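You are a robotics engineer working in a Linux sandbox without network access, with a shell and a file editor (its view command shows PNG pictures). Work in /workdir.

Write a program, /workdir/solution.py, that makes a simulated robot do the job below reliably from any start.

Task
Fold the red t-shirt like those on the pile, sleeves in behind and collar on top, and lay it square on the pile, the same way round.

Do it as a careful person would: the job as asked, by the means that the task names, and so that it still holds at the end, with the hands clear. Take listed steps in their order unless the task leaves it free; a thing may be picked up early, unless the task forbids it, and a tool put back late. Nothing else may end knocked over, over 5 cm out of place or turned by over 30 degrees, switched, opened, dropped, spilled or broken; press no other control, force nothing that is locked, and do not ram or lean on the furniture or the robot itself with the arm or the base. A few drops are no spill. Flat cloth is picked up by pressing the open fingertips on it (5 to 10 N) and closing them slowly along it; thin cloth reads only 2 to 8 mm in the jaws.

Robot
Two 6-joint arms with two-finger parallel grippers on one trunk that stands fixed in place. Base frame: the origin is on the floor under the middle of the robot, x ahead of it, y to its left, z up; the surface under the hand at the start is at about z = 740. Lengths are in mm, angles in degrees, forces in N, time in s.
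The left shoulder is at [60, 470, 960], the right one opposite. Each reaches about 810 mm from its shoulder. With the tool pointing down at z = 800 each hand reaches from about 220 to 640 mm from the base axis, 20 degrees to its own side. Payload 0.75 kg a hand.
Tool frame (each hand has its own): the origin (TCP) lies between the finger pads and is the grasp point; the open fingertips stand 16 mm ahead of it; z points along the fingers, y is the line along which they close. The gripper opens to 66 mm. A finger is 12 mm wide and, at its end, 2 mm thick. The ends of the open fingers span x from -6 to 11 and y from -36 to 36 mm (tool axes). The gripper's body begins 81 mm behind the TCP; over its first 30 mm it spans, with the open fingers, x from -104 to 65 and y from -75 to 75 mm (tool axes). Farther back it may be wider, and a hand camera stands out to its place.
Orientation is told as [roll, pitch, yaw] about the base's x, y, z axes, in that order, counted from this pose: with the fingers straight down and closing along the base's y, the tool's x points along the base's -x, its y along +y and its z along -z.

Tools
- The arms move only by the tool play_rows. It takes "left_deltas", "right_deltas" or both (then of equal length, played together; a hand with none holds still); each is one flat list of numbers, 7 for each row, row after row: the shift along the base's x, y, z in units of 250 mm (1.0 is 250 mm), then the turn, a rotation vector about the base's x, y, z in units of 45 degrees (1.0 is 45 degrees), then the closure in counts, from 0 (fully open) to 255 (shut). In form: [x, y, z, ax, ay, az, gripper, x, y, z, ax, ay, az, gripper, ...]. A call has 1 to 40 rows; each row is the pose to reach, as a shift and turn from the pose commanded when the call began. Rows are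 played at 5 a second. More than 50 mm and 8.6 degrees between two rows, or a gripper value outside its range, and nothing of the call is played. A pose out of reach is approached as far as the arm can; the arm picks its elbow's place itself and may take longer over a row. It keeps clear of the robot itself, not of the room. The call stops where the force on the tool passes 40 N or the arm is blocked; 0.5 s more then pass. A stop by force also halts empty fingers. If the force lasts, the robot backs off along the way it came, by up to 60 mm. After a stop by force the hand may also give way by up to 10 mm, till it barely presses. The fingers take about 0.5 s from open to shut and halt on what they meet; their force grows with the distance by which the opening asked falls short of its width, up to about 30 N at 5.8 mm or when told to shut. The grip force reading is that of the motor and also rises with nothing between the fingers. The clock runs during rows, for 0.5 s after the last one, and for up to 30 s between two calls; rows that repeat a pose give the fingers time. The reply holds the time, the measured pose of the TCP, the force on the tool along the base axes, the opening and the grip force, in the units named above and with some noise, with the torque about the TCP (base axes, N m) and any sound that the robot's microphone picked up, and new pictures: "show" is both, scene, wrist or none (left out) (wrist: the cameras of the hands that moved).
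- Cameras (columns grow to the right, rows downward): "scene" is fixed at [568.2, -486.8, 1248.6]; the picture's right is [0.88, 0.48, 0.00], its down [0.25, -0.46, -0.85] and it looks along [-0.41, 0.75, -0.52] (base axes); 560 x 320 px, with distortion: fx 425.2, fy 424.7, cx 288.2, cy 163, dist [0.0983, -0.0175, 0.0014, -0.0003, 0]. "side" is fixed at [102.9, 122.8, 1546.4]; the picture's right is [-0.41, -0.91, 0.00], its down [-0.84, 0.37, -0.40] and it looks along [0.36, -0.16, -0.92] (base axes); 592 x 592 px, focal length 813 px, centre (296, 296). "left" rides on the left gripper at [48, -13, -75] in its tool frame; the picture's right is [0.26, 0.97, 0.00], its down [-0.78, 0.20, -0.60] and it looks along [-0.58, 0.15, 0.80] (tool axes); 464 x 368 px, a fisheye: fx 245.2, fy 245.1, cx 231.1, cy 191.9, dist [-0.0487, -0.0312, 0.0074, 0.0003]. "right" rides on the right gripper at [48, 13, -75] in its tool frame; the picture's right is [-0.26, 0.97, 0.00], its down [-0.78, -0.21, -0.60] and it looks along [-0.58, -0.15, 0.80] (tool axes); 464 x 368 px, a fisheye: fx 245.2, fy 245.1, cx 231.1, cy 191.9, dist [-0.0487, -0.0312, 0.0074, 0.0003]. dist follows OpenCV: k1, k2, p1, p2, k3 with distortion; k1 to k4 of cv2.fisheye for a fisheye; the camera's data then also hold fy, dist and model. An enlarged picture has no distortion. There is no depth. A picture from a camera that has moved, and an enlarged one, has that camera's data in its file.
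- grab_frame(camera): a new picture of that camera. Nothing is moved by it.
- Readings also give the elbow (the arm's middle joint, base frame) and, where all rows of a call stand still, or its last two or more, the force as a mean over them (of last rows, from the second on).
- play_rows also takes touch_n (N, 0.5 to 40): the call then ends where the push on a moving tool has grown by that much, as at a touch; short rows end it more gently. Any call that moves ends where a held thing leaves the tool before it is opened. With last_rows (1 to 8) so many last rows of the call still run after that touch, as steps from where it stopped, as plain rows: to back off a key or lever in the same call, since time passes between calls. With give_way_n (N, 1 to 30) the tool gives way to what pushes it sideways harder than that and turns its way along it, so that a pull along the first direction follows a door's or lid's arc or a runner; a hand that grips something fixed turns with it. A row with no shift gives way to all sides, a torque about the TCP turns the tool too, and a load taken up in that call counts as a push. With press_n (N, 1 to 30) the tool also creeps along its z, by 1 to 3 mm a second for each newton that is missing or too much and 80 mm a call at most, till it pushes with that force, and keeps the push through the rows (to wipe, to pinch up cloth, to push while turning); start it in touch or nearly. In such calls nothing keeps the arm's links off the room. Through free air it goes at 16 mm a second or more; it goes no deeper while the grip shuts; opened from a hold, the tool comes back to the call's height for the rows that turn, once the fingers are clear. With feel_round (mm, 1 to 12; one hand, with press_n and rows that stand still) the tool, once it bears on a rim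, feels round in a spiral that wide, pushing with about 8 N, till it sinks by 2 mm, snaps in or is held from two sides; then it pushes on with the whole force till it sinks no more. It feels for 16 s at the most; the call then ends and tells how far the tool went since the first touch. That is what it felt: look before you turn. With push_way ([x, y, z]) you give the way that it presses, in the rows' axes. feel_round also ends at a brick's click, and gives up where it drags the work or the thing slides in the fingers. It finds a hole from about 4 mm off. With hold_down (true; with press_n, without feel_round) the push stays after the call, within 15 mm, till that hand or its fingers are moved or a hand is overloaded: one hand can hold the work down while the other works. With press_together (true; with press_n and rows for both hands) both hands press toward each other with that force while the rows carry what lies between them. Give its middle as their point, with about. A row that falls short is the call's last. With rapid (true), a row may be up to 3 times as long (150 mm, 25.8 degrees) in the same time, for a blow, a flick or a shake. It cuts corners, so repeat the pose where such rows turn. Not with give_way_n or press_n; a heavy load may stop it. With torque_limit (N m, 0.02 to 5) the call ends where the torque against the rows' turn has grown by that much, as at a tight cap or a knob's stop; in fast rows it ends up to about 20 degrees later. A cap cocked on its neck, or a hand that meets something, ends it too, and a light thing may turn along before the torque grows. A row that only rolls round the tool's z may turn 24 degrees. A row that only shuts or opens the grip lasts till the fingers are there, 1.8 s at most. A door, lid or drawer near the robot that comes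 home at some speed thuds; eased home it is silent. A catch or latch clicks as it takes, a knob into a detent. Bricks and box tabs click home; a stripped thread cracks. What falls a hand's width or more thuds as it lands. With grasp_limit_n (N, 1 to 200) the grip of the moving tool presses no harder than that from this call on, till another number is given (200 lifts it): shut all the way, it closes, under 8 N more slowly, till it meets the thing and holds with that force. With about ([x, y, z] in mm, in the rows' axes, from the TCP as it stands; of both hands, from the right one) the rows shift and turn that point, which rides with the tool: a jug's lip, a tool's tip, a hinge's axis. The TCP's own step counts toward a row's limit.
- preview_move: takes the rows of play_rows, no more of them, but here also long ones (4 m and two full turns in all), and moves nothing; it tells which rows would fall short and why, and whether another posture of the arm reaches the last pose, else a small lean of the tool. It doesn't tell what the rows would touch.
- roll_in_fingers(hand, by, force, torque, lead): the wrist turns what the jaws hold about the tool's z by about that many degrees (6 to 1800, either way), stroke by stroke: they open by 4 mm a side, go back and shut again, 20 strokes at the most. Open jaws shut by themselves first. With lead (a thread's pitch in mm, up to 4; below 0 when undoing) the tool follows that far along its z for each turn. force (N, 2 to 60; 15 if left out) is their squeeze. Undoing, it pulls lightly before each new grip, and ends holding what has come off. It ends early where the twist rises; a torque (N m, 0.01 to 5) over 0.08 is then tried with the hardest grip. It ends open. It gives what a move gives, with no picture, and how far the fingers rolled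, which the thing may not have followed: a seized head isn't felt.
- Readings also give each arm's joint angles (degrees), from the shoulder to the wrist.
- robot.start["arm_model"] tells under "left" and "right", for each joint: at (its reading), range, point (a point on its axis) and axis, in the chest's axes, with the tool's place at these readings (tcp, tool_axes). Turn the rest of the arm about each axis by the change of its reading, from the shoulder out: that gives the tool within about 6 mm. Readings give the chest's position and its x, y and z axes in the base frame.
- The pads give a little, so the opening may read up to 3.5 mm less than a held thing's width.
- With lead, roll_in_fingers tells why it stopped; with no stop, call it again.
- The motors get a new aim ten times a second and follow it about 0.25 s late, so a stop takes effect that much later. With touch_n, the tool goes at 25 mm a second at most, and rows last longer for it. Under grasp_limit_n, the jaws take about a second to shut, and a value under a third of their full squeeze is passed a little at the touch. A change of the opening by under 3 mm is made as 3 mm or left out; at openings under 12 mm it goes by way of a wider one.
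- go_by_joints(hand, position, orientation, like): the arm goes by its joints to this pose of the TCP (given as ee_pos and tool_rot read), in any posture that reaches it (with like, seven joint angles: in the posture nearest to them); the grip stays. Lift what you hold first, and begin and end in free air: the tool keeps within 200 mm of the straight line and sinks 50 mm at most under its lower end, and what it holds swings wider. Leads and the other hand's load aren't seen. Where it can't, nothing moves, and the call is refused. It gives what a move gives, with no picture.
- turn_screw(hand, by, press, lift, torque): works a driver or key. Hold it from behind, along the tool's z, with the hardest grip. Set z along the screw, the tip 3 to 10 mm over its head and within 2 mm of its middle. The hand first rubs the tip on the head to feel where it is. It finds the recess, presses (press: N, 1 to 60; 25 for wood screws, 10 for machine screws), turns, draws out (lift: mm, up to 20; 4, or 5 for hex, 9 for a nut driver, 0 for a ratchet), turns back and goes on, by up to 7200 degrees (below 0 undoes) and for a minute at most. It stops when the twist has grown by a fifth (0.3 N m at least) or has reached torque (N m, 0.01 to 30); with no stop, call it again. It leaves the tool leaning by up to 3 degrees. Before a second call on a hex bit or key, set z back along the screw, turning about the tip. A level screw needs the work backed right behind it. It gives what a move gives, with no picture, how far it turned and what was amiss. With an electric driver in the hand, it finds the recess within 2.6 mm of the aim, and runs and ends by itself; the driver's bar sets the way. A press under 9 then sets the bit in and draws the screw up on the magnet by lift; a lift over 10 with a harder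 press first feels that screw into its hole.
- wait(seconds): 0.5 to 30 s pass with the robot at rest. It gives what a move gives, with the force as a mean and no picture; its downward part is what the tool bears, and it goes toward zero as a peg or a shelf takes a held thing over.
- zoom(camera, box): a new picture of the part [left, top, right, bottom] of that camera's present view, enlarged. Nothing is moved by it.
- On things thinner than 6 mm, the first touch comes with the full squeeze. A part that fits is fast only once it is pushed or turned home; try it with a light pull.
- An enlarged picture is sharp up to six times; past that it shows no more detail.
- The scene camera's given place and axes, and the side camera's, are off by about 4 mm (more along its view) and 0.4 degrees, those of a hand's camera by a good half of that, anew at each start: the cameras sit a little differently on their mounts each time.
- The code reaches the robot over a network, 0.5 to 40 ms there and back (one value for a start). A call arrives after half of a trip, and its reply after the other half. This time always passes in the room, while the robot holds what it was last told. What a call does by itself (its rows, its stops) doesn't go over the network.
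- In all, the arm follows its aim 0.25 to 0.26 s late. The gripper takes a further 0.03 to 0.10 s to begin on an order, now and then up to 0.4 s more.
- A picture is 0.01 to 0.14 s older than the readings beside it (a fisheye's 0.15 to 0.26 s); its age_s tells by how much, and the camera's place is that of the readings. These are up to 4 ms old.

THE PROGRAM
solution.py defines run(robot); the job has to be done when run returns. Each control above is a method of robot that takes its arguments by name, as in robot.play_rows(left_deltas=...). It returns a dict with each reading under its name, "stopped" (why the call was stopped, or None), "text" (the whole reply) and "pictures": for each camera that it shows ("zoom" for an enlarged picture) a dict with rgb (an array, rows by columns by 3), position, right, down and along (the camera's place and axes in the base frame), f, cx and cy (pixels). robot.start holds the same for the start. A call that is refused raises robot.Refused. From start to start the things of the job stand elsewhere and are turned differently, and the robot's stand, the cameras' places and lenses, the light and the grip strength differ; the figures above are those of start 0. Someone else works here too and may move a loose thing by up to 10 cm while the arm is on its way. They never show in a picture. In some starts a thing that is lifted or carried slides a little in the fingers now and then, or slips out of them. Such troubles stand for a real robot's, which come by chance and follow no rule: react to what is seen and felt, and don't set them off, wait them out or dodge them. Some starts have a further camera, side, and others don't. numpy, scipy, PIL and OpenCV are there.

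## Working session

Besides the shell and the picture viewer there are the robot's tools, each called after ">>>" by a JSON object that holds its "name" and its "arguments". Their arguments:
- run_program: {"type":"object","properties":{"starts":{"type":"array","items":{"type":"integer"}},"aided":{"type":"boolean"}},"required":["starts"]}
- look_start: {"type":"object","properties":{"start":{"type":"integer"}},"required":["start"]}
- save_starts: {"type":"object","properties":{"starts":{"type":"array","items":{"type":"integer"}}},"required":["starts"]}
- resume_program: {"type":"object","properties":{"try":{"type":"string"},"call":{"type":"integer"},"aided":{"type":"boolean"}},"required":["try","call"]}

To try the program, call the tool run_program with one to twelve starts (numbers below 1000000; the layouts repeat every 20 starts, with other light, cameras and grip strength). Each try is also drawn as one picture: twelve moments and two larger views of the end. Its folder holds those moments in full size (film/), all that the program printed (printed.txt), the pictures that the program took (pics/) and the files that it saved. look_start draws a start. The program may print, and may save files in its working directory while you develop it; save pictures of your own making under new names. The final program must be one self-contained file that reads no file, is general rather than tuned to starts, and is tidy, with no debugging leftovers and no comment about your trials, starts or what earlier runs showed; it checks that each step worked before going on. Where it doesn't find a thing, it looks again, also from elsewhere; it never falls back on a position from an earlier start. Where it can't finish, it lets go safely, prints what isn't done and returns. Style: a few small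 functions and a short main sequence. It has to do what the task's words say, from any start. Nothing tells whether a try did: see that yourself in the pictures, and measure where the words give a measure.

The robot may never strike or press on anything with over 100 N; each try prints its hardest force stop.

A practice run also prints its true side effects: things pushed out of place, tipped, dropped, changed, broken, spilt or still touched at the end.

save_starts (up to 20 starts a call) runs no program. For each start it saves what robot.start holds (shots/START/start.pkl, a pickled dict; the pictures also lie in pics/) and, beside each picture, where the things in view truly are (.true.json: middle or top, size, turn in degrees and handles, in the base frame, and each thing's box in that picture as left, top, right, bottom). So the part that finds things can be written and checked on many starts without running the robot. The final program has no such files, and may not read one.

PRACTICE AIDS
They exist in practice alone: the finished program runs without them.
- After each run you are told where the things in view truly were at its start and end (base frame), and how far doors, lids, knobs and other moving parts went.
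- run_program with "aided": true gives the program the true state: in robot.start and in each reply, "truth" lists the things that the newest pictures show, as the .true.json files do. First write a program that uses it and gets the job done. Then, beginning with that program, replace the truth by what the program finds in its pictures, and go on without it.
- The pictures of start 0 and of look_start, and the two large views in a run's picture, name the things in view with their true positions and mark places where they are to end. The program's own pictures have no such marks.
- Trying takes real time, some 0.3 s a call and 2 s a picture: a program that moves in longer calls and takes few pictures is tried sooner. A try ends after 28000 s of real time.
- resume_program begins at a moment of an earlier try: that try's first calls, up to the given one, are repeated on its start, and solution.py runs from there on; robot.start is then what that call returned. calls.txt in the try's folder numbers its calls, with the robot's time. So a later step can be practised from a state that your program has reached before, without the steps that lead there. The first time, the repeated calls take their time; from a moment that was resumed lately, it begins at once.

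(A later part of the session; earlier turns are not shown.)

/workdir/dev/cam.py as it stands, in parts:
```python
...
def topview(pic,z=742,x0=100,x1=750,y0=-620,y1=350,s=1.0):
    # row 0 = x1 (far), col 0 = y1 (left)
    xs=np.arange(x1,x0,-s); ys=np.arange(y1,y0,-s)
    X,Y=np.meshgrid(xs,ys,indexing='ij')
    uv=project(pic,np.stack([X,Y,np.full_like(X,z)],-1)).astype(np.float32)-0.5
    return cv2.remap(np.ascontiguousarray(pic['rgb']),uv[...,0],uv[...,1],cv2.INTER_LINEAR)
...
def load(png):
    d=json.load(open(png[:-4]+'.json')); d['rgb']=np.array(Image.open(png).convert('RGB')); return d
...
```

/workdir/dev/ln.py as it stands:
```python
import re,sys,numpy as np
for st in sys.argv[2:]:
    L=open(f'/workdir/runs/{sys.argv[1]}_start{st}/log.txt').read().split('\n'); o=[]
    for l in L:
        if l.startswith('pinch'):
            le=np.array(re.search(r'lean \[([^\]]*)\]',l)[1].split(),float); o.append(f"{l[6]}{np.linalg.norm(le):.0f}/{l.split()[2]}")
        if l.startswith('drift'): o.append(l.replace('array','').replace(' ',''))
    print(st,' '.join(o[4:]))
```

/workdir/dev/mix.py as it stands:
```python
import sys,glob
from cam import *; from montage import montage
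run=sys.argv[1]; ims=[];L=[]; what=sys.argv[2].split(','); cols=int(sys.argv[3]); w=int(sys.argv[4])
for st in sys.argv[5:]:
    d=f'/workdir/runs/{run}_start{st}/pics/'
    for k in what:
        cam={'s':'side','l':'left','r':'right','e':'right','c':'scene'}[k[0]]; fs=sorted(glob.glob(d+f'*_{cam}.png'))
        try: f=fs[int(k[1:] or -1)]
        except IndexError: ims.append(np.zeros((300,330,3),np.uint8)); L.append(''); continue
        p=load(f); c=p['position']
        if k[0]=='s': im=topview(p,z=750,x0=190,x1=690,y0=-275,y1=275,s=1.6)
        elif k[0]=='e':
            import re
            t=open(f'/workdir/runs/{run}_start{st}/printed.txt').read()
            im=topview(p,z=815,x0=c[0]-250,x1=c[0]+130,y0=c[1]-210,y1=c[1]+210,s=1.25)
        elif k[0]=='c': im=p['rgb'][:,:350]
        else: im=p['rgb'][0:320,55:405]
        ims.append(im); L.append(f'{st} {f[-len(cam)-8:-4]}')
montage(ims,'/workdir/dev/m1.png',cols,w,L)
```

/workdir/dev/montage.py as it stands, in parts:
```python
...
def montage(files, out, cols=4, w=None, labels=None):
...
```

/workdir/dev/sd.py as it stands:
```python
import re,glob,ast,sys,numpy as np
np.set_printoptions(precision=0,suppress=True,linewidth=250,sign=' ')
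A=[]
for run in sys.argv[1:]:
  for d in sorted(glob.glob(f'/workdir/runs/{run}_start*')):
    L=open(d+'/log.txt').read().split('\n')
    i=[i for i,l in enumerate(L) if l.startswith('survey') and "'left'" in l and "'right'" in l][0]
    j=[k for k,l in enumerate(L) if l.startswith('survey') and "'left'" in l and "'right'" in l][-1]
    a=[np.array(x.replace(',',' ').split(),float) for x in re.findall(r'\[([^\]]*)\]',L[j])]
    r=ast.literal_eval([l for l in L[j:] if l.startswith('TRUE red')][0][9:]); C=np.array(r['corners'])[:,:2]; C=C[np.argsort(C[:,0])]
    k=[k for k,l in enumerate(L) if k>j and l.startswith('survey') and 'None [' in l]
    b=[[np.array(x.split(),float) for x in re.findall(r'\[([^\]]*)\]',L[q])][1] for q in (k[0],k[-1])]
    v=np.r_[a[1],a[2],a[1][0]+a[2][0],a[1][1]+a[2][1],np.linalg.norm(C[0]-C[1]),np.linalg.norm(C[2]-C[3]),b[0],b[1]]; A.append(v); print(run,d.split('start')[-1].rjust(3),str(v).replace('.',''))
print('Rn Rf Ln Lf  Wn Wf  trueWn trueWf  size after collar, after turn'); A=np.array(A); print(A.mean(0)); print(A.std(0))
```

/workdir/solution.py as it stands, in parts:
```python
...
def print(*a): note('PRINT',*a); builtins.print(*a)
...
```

```bash
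cd /workdir/dev; S="0 1 2 3 4 5 6 7 8 9 10 11"; python3 ck.py 023 $S 2>&1 | cut -c1-230; python3 ex.py 023 | cut -c1-200; python3 sh.py 023 | tail -7; python3 sd.py 023 | tail -3; python3 ln.py 023 $S; grep -h PRINT ../runs/023_*/log.txt | sort | uniq -c; python3 mix.py 023 r-2 4 400 $S
```

```text
  0 est [-4 -7]  -3.0 size [ 220  188    5] 0.93 | true [-8 -2] ang   -2   -1 RR[-119  -82] FR[  80 -100] FL[ 84  87] RL[-119   85] h 32 | top [-7 -5] -1
  1 est [ -2 -11]  -4.6 size [221 199 -11] 0.96 | true [  6 -13] ang   -8   -7 RR[-115  -77] FR[  85 -110] FL[ 107   57] RL[-98  79] h 32 | top [-4 -2] -1
   nudge [45.6 54.7] [-10.6  13.9] z 810 F 11 [-7. 10.]F10 [-15.  21.]F8
  1 est [-4 -1]  -1.4 size [221 185  -4] 0.96 | true [ 3 -1] ang   -1   -1 RR[-114  -77] FR[ 96 -88] FL[ 91  84] RL[-105   78] h 34 | top [-4 -1] -1
  2 est [-10  -4]  -5.7 size [ 228  195    5] 0.65 | true [ 0 -8] ang   -7   -6 RR[-119  -76] FR[  79 -113] FL[ 96  73] RL[-99  83] h 38 | top [-5 -3] 0
   nudge [ 46.7 -53.6] [12.   8.1] z 810 F 13 [ 9.  4.]F23 [ 18.   9.]F23
  2 est [ 7 -2]  -0.7 size [ 210  195    3] 0.75 | true [11 -6] ang   -2   -1 RR[-100  -82] FR[  98 -104] FL[ 98  82] RL[-98  78] h 38 | top [-4 -3] 0
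   nudge [ 43.8 -53.6] [-13.6  -1.5] z 810 F 14 [-11.  -3.]F7 [-20.  -5.]F6
  2 est [-6 -5]  -2.7 size [ 226  194    4] 0.65 | true [ 5 -8] ang   -4   -4 RR[-107  -81] FR[  84 -109] FL[ 98  78] RL[-98  80] h 38 | top [-5 -3] 0
  3 est [ -3 -13]  -3.3 size [223 203  -7] 0.91 | true [-3 -7] ang   -3   -0 RR[-113  -81] FR[  83 -110] FL[ 85  84] RL[-113   79] h 33 | top [-12  -6] -3
   nudge [10. 55.] [-4.9  9.9] z 810 F 11 [-1.  3.]F14 [-7. 20.]F10
  3 est [-8  4]  -1.6 size [223 200  -4] 0.89 | true [-6  6] ang   -0    3 RR[-111  -73] FR[ 86 -90] FL[  78  100] RL[-121   86] h 33 | top [-12  -6] -3
  4 est [-7 -3]  -3.9 size [217 204  -2] 0.98 | true [-4 -7] ang   -5   -4 RR[-118  -79] FR[  74 -121] FL[ 86  90] RL[-102   83] h 39 | top [-3 -3] -1
  5 est [ 1 -1]  -2.5 size [219 205  -8] 0.87 | true [ 3  0] ang   -2    2 RR[-104  -76] FR[ 96 -98] FL[ 93  92] RL[-115   84] h 34 | top [-7 -5] -1
   nudge [-33.8  45.8] [-9.  -5.6] z 809 F 12 [-7. -4.]F8 [-14.  -8.]F8
  5 est [-7  0]   1.3 size [217 206 -10] 0.93 | true [-3  1] ang    2    7 RR[-105  -81] FR[ 96 -92] FL[ 76  99] RL[-125   77] h 32 | top [-7 -5] -1
  6 est [ -5 -11]  -7.2 size [219 203  -6] 0.85 | true [  1 -10] ang   -9   -6 RR[-118  -73] FR[  80 -111] FL[ 99  59] RL[-100   85] h 35 | top [-9 -6] -2
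   nudge [55.  42.8] [-5.9 14.6] z 809 F 10 [-5. 13.]F10 [-9. 22.]F10
  6 est [-5 -1]  -3.6 size [222 191  -1] 0.95 | true [ 2  1] ang   -3   -1 RR[-113  -73] FR[ 92 -87] FL[ 90  79] RL[-105   84] h 37 | top [-10  -5] -2
  7 est [-12  -1]   0.4 size [ 224  193    3] 0.84 | true [-7 -0] ang   -0    0 RR[-123  -79] FR[ 88 -95] FL[ 84  92] RL[-121   80] h 35 | top [-5 -4] 0
   nudge [45.9 53. ] [ 8.  -4.4] z 810 F 10 [ 4.  1.]F13 [11. -2.]F12 [14. -5.]F12
  7 est [-6  2]  -2.6 size [ 223  189    5] 1.0 | true [-1 -0] ang   -3   -3 RR[-120  -75] FR[ 87 -98] FL[ 92  88] RL[-109   84] h 35 | top [-5 -4] -1
  8 est [-6 -9]  -3.3 size [218 210  -3] 0.93 | true [-1 -8] ang   -4   -2 RR[-119  -79] FR[  89 -106] FL[ 89  75] RL[-107   77] h 37 | top [-10  -5] -3
   nudge [53.6 29.4] [-2.  10.1] z 811 F 12 [ 1.  3.]F17 [  1.  11.]F16 [-1. 18.]F13
  8 est [-3  3]  -0.8 size [218 212  -4] 0.95 | true [ 2 -1] ang   -1    0 RR[-112  -77] FR[ 94 -92] FL[ 89  86] RL[-108   80] h 35 | top [-10  -5] -3
  9 est [-5  0]  -3.7 size [222 224  -6] 0.87 | true [ 1  0] ang   -6   -4 RR[-116  -74] FR[  83 -117] FL[ 97  98] RL[-103   95] h 33 | top [-13  -8] -3
   nudge [-23.8 -55. ] [ 1.4 -4.4] z 809 F 9 [ 1. -3.]F18 [  6. -12.]F16
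  9 est [-3 -4]  -1.9 size [223 224  -4] 0.93 | true [ 3 -5] ang   -4   -2 RR[-111  -82] FR[  88 -121] FL[ 96  95] RL[-103   86] h 34 | top [-13  -8] -3
 10 est [  3 -14]  -4.1 size [223 214  -2] 0.98 | true [ 12 -11] ang   -2   -3 RR[-108  -91] FR[ 100 -110] FL[ 102   80] RL[-88  77] h 36 | top [-13  -9] -3
   nudge [45.8 58.9] [-14.9  15.9] z 809 F 12 [-6.  8.]F13 [-19.  23.]F12
 10 est [-2  1]   0.2 size [223 217  -2] 0.95 | true [ 6  1] ang    4    3 RR[-106  -89] FR[104 -88] FL[  83  102] RL[-101   77] h 36 | top [-13  -7] -3
 11 est [ 1 -2]  -3.2 size [ 224  203    1] 0.96 | true [ 5 -4] ang   -3   -2 RR[-116  -84] FR[  97 -108] FL[ 98  88] RL[-101   86] h 37 | top [-6 -5] -1
   nudge [-34.8  50.4] [-11.1  -5.2] z 810 F 12 [-5. -3.]F9 [-19.  -9.]F9
 11 est [-6 -5]   2.4 size [222 205  -2] 0.98 | true [-6 -4] ang    2    5 RR[-116  -91] FR[ 96 -97] FL[ 74  98] RL[-122   76] h 33 | top [-6 -5] -1
   nudge [-34.3  48.9] [5.5 8.5] z 810 F 12 [ 4.  5.]F14 [  8.  11.]F16
 11 est [-6 -1]   0.8 size [220 209  -2] 0.96 | true [-5 -1] ang    0    2 RR[-116  -87] FR[  90 -102] FL[  79  101] RL[-118   83] h 35 | top [-6 -5] -1
023   0 over rear/front/right/left: first [  4. -20.   6.  -8.] last [ -1. -13.  -1.  -1.] 
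023   1 over rear/front/right/left: first [  1.   1.  15. -16.] last [ -5.   4.  12. -16.] 
023  10 over rear/front/right/left: first [ -7.  -2.  15. -15.] last [-24.  12.   0.  -0.] 
023  11 over rear/front/right/left: first [ 1. -0. 13. -6.] last [-6.  6.  6.  0.] 
023   2 over rear/front/right/left: first [  5. -10.  19. -12.] last [-0. -5. 16. -9.] 
023   3 over rear/front/right/left: first [ -1.  -7.  15. -11.] last [-10.   6.   4.   0.] 
023   4 over rear/front/right/left: first [  3. -16.  26.  -5.] last [ -1. -12.  22.  -1.] BAD
023   5 over rear/front/right/left: first [ 0. -8.  3. -3.] last [-6. -1. -4.  4.] 
023   6 over rear/front/right/left: first [  4.  -7.  17. -10.] last [-8.  0.  8. -7.] 
023   7 over rear/front/right/left: first [  8. -15.   0.  -2.] last [  3. -10.  -4.   2.] 
023   8 over rear/front/right/left: first [  5. -13.  11. -18.] last [-10.  -2.   0.  -9.] 
023   9 over rear/front/right/left: first [ 1. -2. 23.  4.] last [-15.  10.  10.  17.] 
[[ 2. -8. 14. -8.]
 [-7. -0.  6. -1.]] [[ 4.  6.  7.  6.]
 [ 7.  8.  8.  8.]] [ 8.  0.] [ 17.  17.]
rearW FRx FRy FLx FLy nx ny hx hy W n-h
[[169. 209. -77. 205.  84. 211.   5. 181.   4. 160.   1.]
 [167. 206. -87. 203.  86. 210.   0. 182.   1. 173.  -1.]
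 [163. 203. -97. 199.  92. 208.  -4. 186.   6. 189.  -9.]]
[[  4.   8.   7.   7.   9.   6.   7.   3.   6.   9.   5.]
 [  5.   8.  12.   8.  10.   6.  11.   4.   5.  12.  11.]
 [  5.   6.  10.   6.  12.   4.   8.   5.   7.  13.   9.]]
Rn Rf Ln Lf  Wn Wf  trueWn trueWf  size after collar, after turn
[  85.   80.   83.   83.  168.  163.  164.  154.  222.  190.    6.  222.  195.    3.]
[  6.   8.   5.   6.   6.   6.   7.   6.   4.   8.   4.   4.  11.   5.]
0 l36/4.1 r38/3.7 drift[([-22.7,16.]),([-7.7,15.3])] r16/7.1
1 l40/4.0 r33/3.8 drift[([-10.9,4.4]),([-5.4,7.8])] r10/6.5
2 l34/4.1 r30/4.5 drift[([-16.,8.9]),([-12.4,-3.8])] r12/6.5
3 l31/4.0 r39/4.8 drift[([-16.3,7.1]),([-18.7,-7.8])] r12/6.0
4 l29/3.8 r29/4.2 drift[([-22.8,-17.7]),([-8.4,-17.5])] r14/8.0
5 l30/3.8 r29/4.5 drift[([-1.6,6.2]),([-6.7,11.2])] r16/7.0
6 l35/4.2 r31/4.6 drift[([-14.5,-14.8]),([-8.6,-11.6])] r12/7.7
7 l24/4.5 r40/3.9 drift[([-24.,3.8]),([-29.3,-5.8])] r15/6.2
8 l26/4.4 r35/4.6 drift[([-16.7,-1.6]),([-8.5,-14.4])] r12/6.1
9 l25/4.3 r22/3.8 drift[([-2.4,18.7]),([-7.9,4.4])] r12/8.4
10 r4/2.3 l30/3.9 r28/3.9 drift[([-13.,1.4]),([-17.,3.8])] r14/6.5
11 l25/4.1 r26/4.6 drift[([-21.9,-13.7]),([-9.5,-0.6])] r13/7.6
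     12 PRINT The shirt is folded and lies on the pile.
```

View /workdir/dev/m1.png

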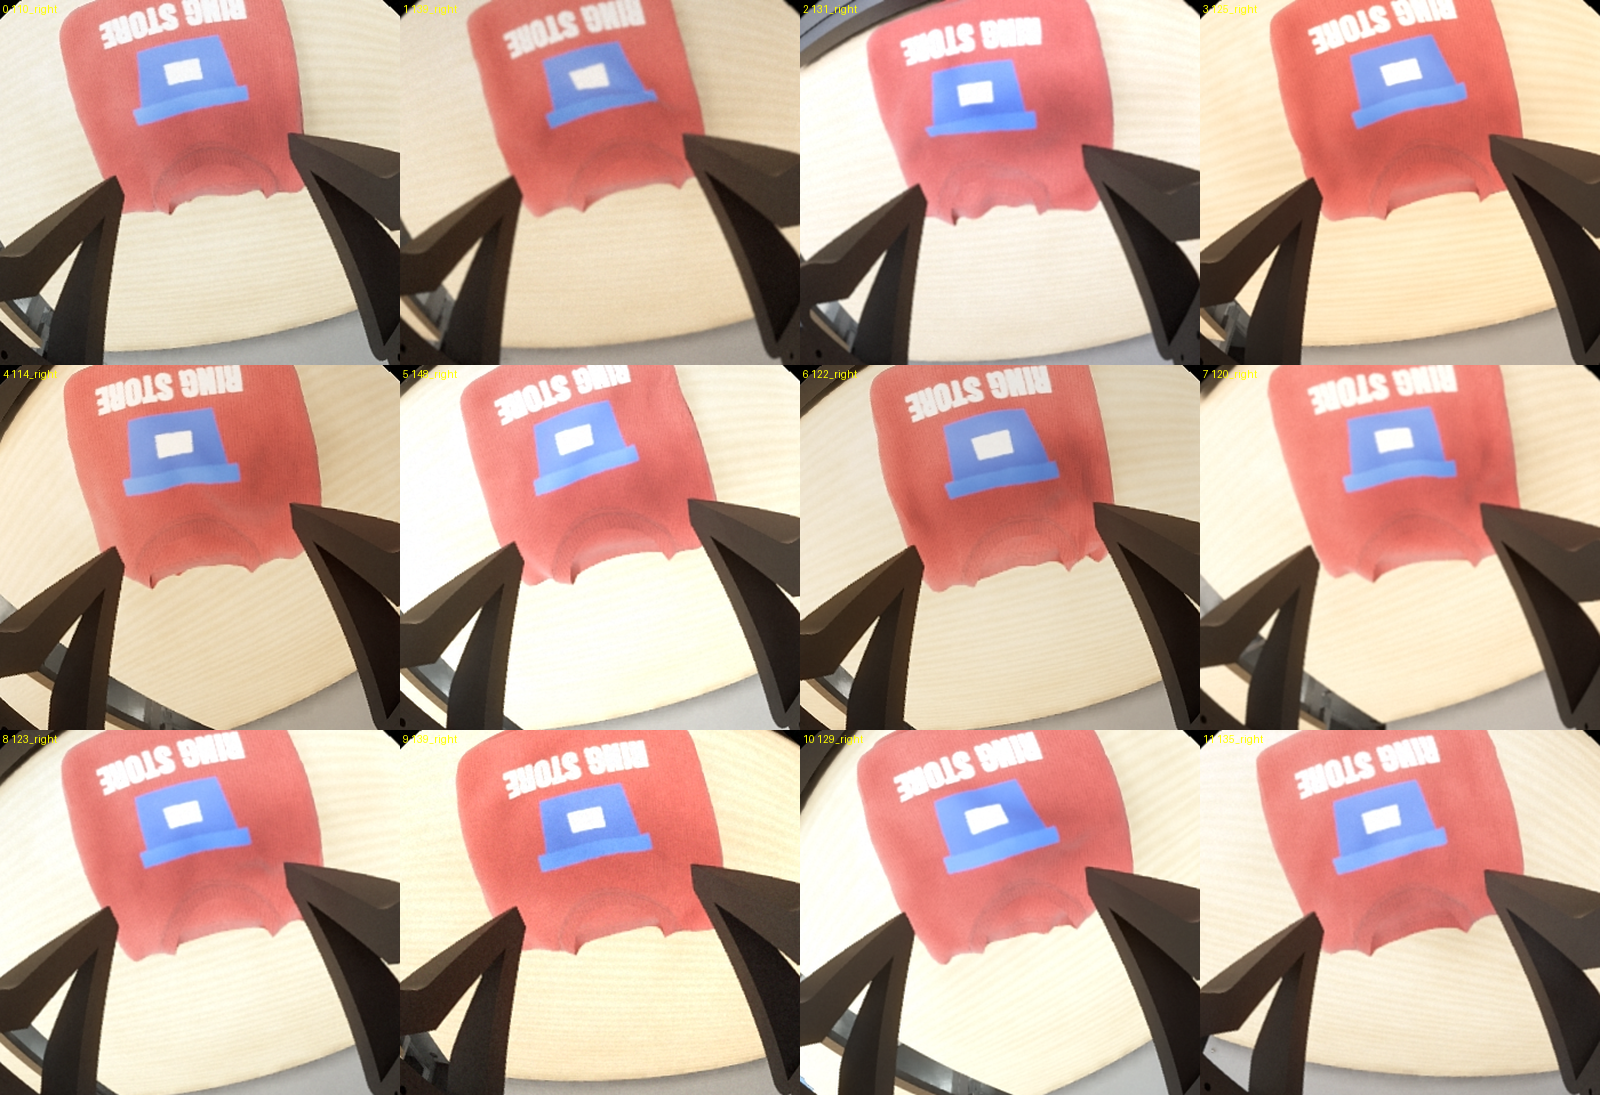

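```bash
cd /workdir/dev; cat > tv.py <<'EOF'
import sys,glob,re,ast,cv2
from cam import *; from montage import montage
run=sys.argv[1]; ims=[];L=[]
for st in sys.argv[2:]:
    d=f'/workdir/runs/{run}_start{st}/'; fs=sorted(glob.glob(d+'pics/*_right.png'))
    for k in (-3,-2,-1):
        ims.append(load(fs[k])['rgb'][:,30:430]); L.append(f'{st} {k}')
    LL=open(d+'log.txt').read().split('\n'); S=[l for l in LL if l.startswith('survey')]; fs=sorted(glob.glob(d+'pics/*_side.png'))
    i=len(S)-1; p=np.array(re.findall(r'\[([^\]]*)\]',S[i])[0].split(),float)
    ims.append(topview(load(fs[i+1]),z=755,x0=p[0]-150,x1=p[0]+150,y0=p[1]-150,y1=p[1]+150,s=1.3)); L.append(f'{st} s{i}')
montage(ims,'/workdir/dev/m1.png',4,400,L)
EOF
python3 tv.py 023 4 9 2
```

```text
(no output)
```

View /workdir/dev/m1.png

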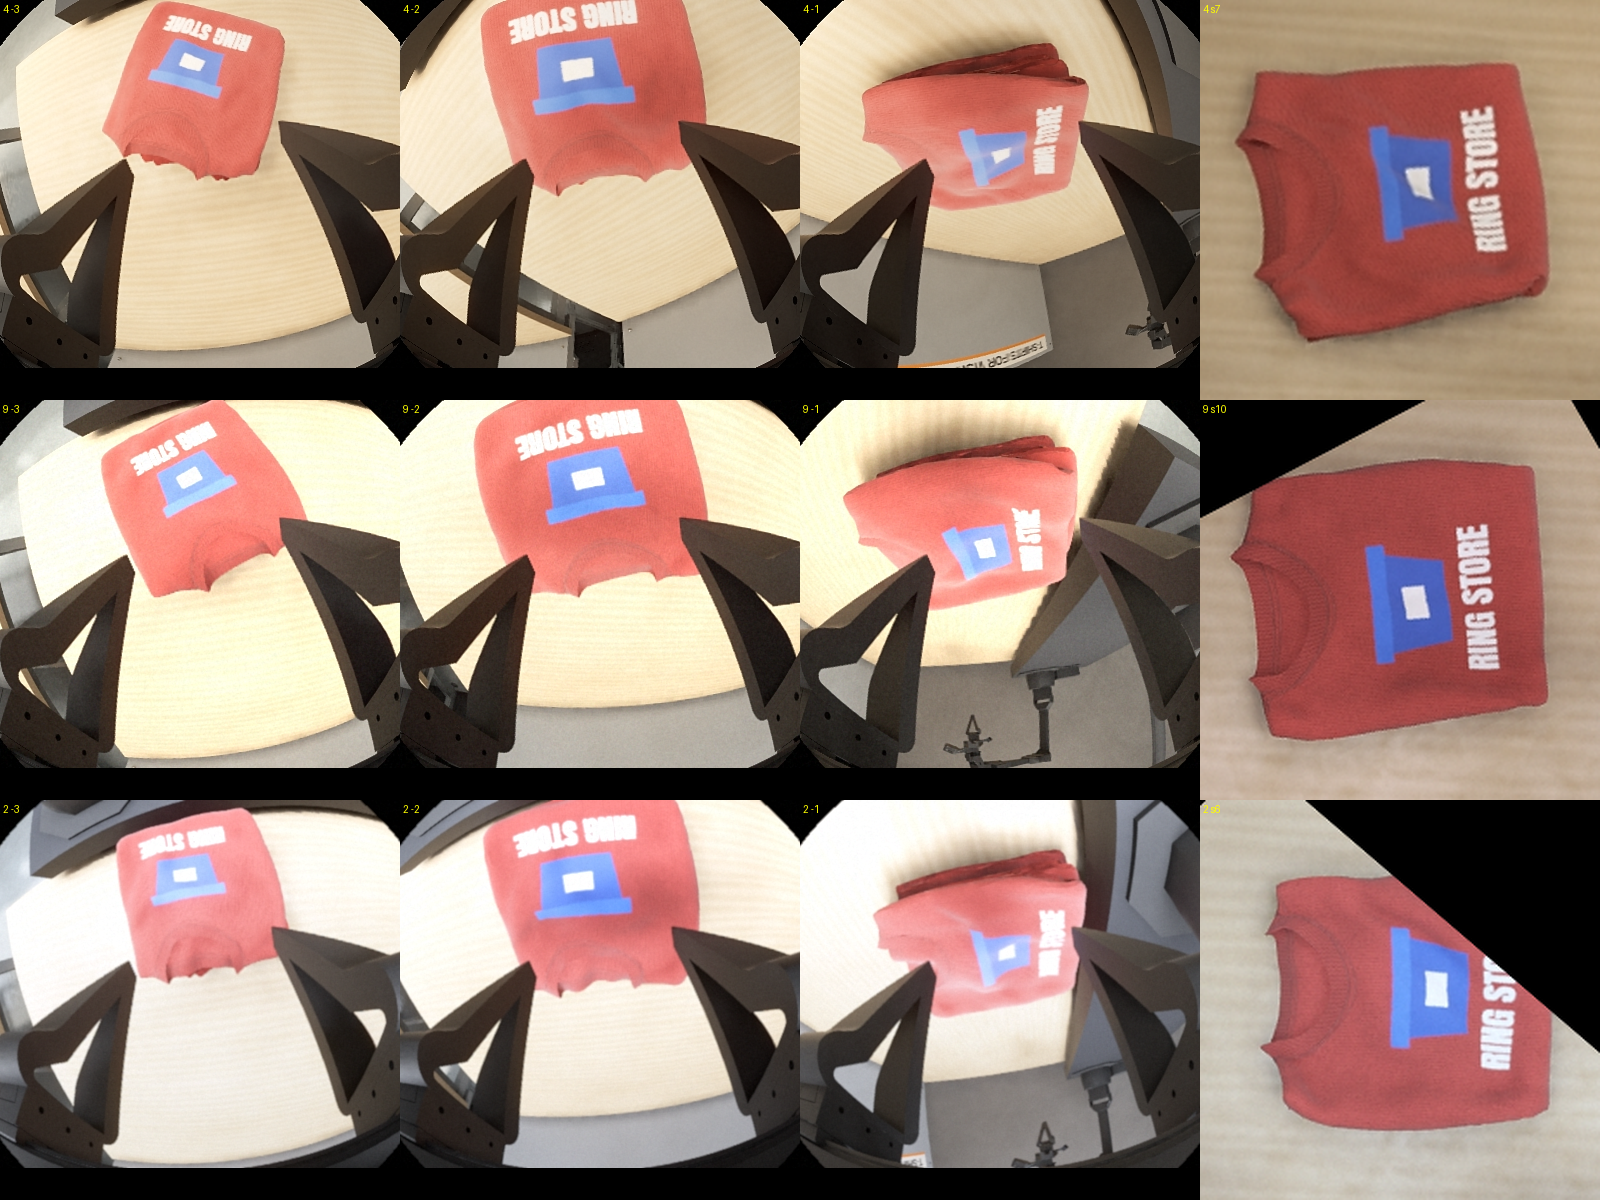

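```bash
cd /workdir/dev; for r in 020_start14 021_start14 022_start13 023_start0; do grep -h "swing_aloft = \|place(end, held\|^BASE\|  ctilt" ../runs/$r/solution.py | cut -c1-200; done
for r in 020 021 022 023; do S=$(ls -d ../runs/${r}_* | sed 's/.*start//'); python3 ck.py $r $S | grep -v nudge | awk '!s[$1]++' | python3 -c "
import sys,re,numpy as np
A=[]
for l in sys.stdin:
    m=re.search(r'true \[(.*?)\] ang +(\S+) +(\S+)',l)
    if m: A.append([*map(float,m[1].split()),float(m[2]),float(m[3])])
A=np.array(A); print('$r',A.mean(0).round(1),A.std(0).round(1))"; done
```

```text
        swing_aloft = 0.1 * (np.interp(-270, -to_go, angles) - end[2]) - 6
        return np.r_[path[-1] - place(end, held + unit(held) * P['cb']), 2 * (angles[-1] - swing_aloft - end[2]),
BASE=dict(s=0.84,arc1=0.65,b1=-4,tw1=1.15,kgap=52,kbite=38,karc=0.9,kland=32,kb=24,kwide=4,
  ctilt=10,cland=14,cb=14,near=17,far=62,h0=103,ch=127,cpeak=0.5,nok=8,nlevel=3,nover=5)
        swing_aloft = 0.1 * (np.interp(-270, -to_go, angles) - end[2]) - 5
        return np.r_[path[-1] - place(end, held - (17, 7)), 2 * (angles[-1] - swing_aloft - end[2]),
BASE=dict(s=0.84,arc1=0.65,b1=-4,tw1=1.15,kgap=52,kbite=38,karc=0.9,kland=32,kb=33,kwide=4,slant=40,
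  ctilt=10,cland=14,near=17,far=62,h0=103,ch=127,cpeak=0.5,nok=9,nlevel=3,nover=7)
        swing_aloft = 0.1 * (np.interp(-270, -to_go, angles) - end[2]) - 6.5
        return np.r_[path[-1] - place(end, held - (17, 7)), 2 * (angles[-1] - swing_aloft - end[2]),
BASE=dict(s=0.84,arc1=0.65,b1=-4,b2=4,tw1=1.15,kgap=52,kbite=38,karc=0.9,kland=32,kb=31,kwide=4,slant=40,most=36,
  ctilt=10,cland=14,near=17,far=62,h0=103,ch=127,cpeak=0.5,nok=9,nforce=6,nover=3)
        swing_aloft = 0.1 * (np.interp(-270, -to_go, angles) - end[2]) - 6.5
        return np.r_[path[-1] - place(end, held - P['short']), 2 * (angles[-1] - swing_aloft - end[2]),
BASE=dict(s=0.84,arc1=0.65,b1=-4,b2=4,tw1=1.15,kgap=52,kbite=38,karc=0.9,kland=32,kb=31,kwide=4,slant=40,most=36,
  ctilt=10,cland=14,near=17,far=62,h0=103,ch=127,cpeak=0.5,nok=9,nforce=6,nover=9,flap=-4,short=(15,5),simple=0)
020 nan nan
021 nan nan
022 [-2.3 -4.6 -1.1 -0.8] [5.  3.8 2.3 2.6]
023 [ 0.4 -5.8 -4.2 -2.8] [5.4 4.4 2.6 2.6]Traceback (most recent call last):
  File "/workdir/dev/ck.py", line 14, in <module>
    M=M[:[j for j,l in enumerate(M) if g(l,'aim')[2]>860][0]]; j0=max([0]+[j for j,l in enumerate(M) if 'bear' in l]); tip=lambda l:g(l,'aim')[:3]+g(l,'lag')
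         ~~~~~~~~~~~~~~~~~~~~~~~~~~~~~~~~~~~~~~~~~~~~~~~~^^^
IndexError: list index out of range
<string>:7: RuntimeWarning: Mean of empty slice.
numpy/_core/_methods.py:144: RuntimeWarning: invalid value encountered in scalar divide
  ret = ret.dtype.type(ret / rcount)
numpy/_core/_methods.py:222: RuntimeWarning: Degrees of freedom <= 0 for slice
  ret = _var(a, axis=axis, dtype=dtype, out=out, ddof=ddof,
numpy/_core/_methods.py:180: RuntimeWarning: invalid value encountered in divide
  arrmean = um.true_divide(arrmean, div, out=arrmean,
numpy/_core/_methods.py:214: RuntimeWarning: invalid value encountered in scalar divide
  ret = ret.dtype.type(ret / rcount)
Traceback (most recent call last):
  File "/workdir/dev/ck.py", line 14, in <module>
    M=M[:[j for j,l in enumerate(M) if g(l,'aim')[2]>860][0]]; j0=max([0]+[j for j,l in enumerate(M) if 'bear' in l]); tip=lambda l:g(l,'aim')[:3]+g(l,'lag')
         ~~~~~~~~~~~~~~~~~~~~~~~~~~~~~~~~~~~~~~~~~~~~~~~~^^^
IndexError: list index out of range
<string>:7: RuntimeWarning: Mean of empty slice.
numpy/_core/_methods.py:144: RuntimeWarning: invalid value encountered in scalar divide
  ret = ret.dtype.type(ret / rcount)
numpy/_core/_methods.py:222: RuntimeWarning: Degrees of freedom <= 0 for slice
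  ret = _var(a, axis=axis, dtype=dtype, out=out, ddof=ddof,
numpy/_core/_methods.py:180: RuntimeWarning: invalid value encountered in divide
  arrmean = um.true_divide(arrmean, div, out=arrmean,
numpy/_core/_methods.py:214: RuntimeWarning: invalid value encountered in scalar divide
  ret = ret.dtype.type(ret / rcount)
```

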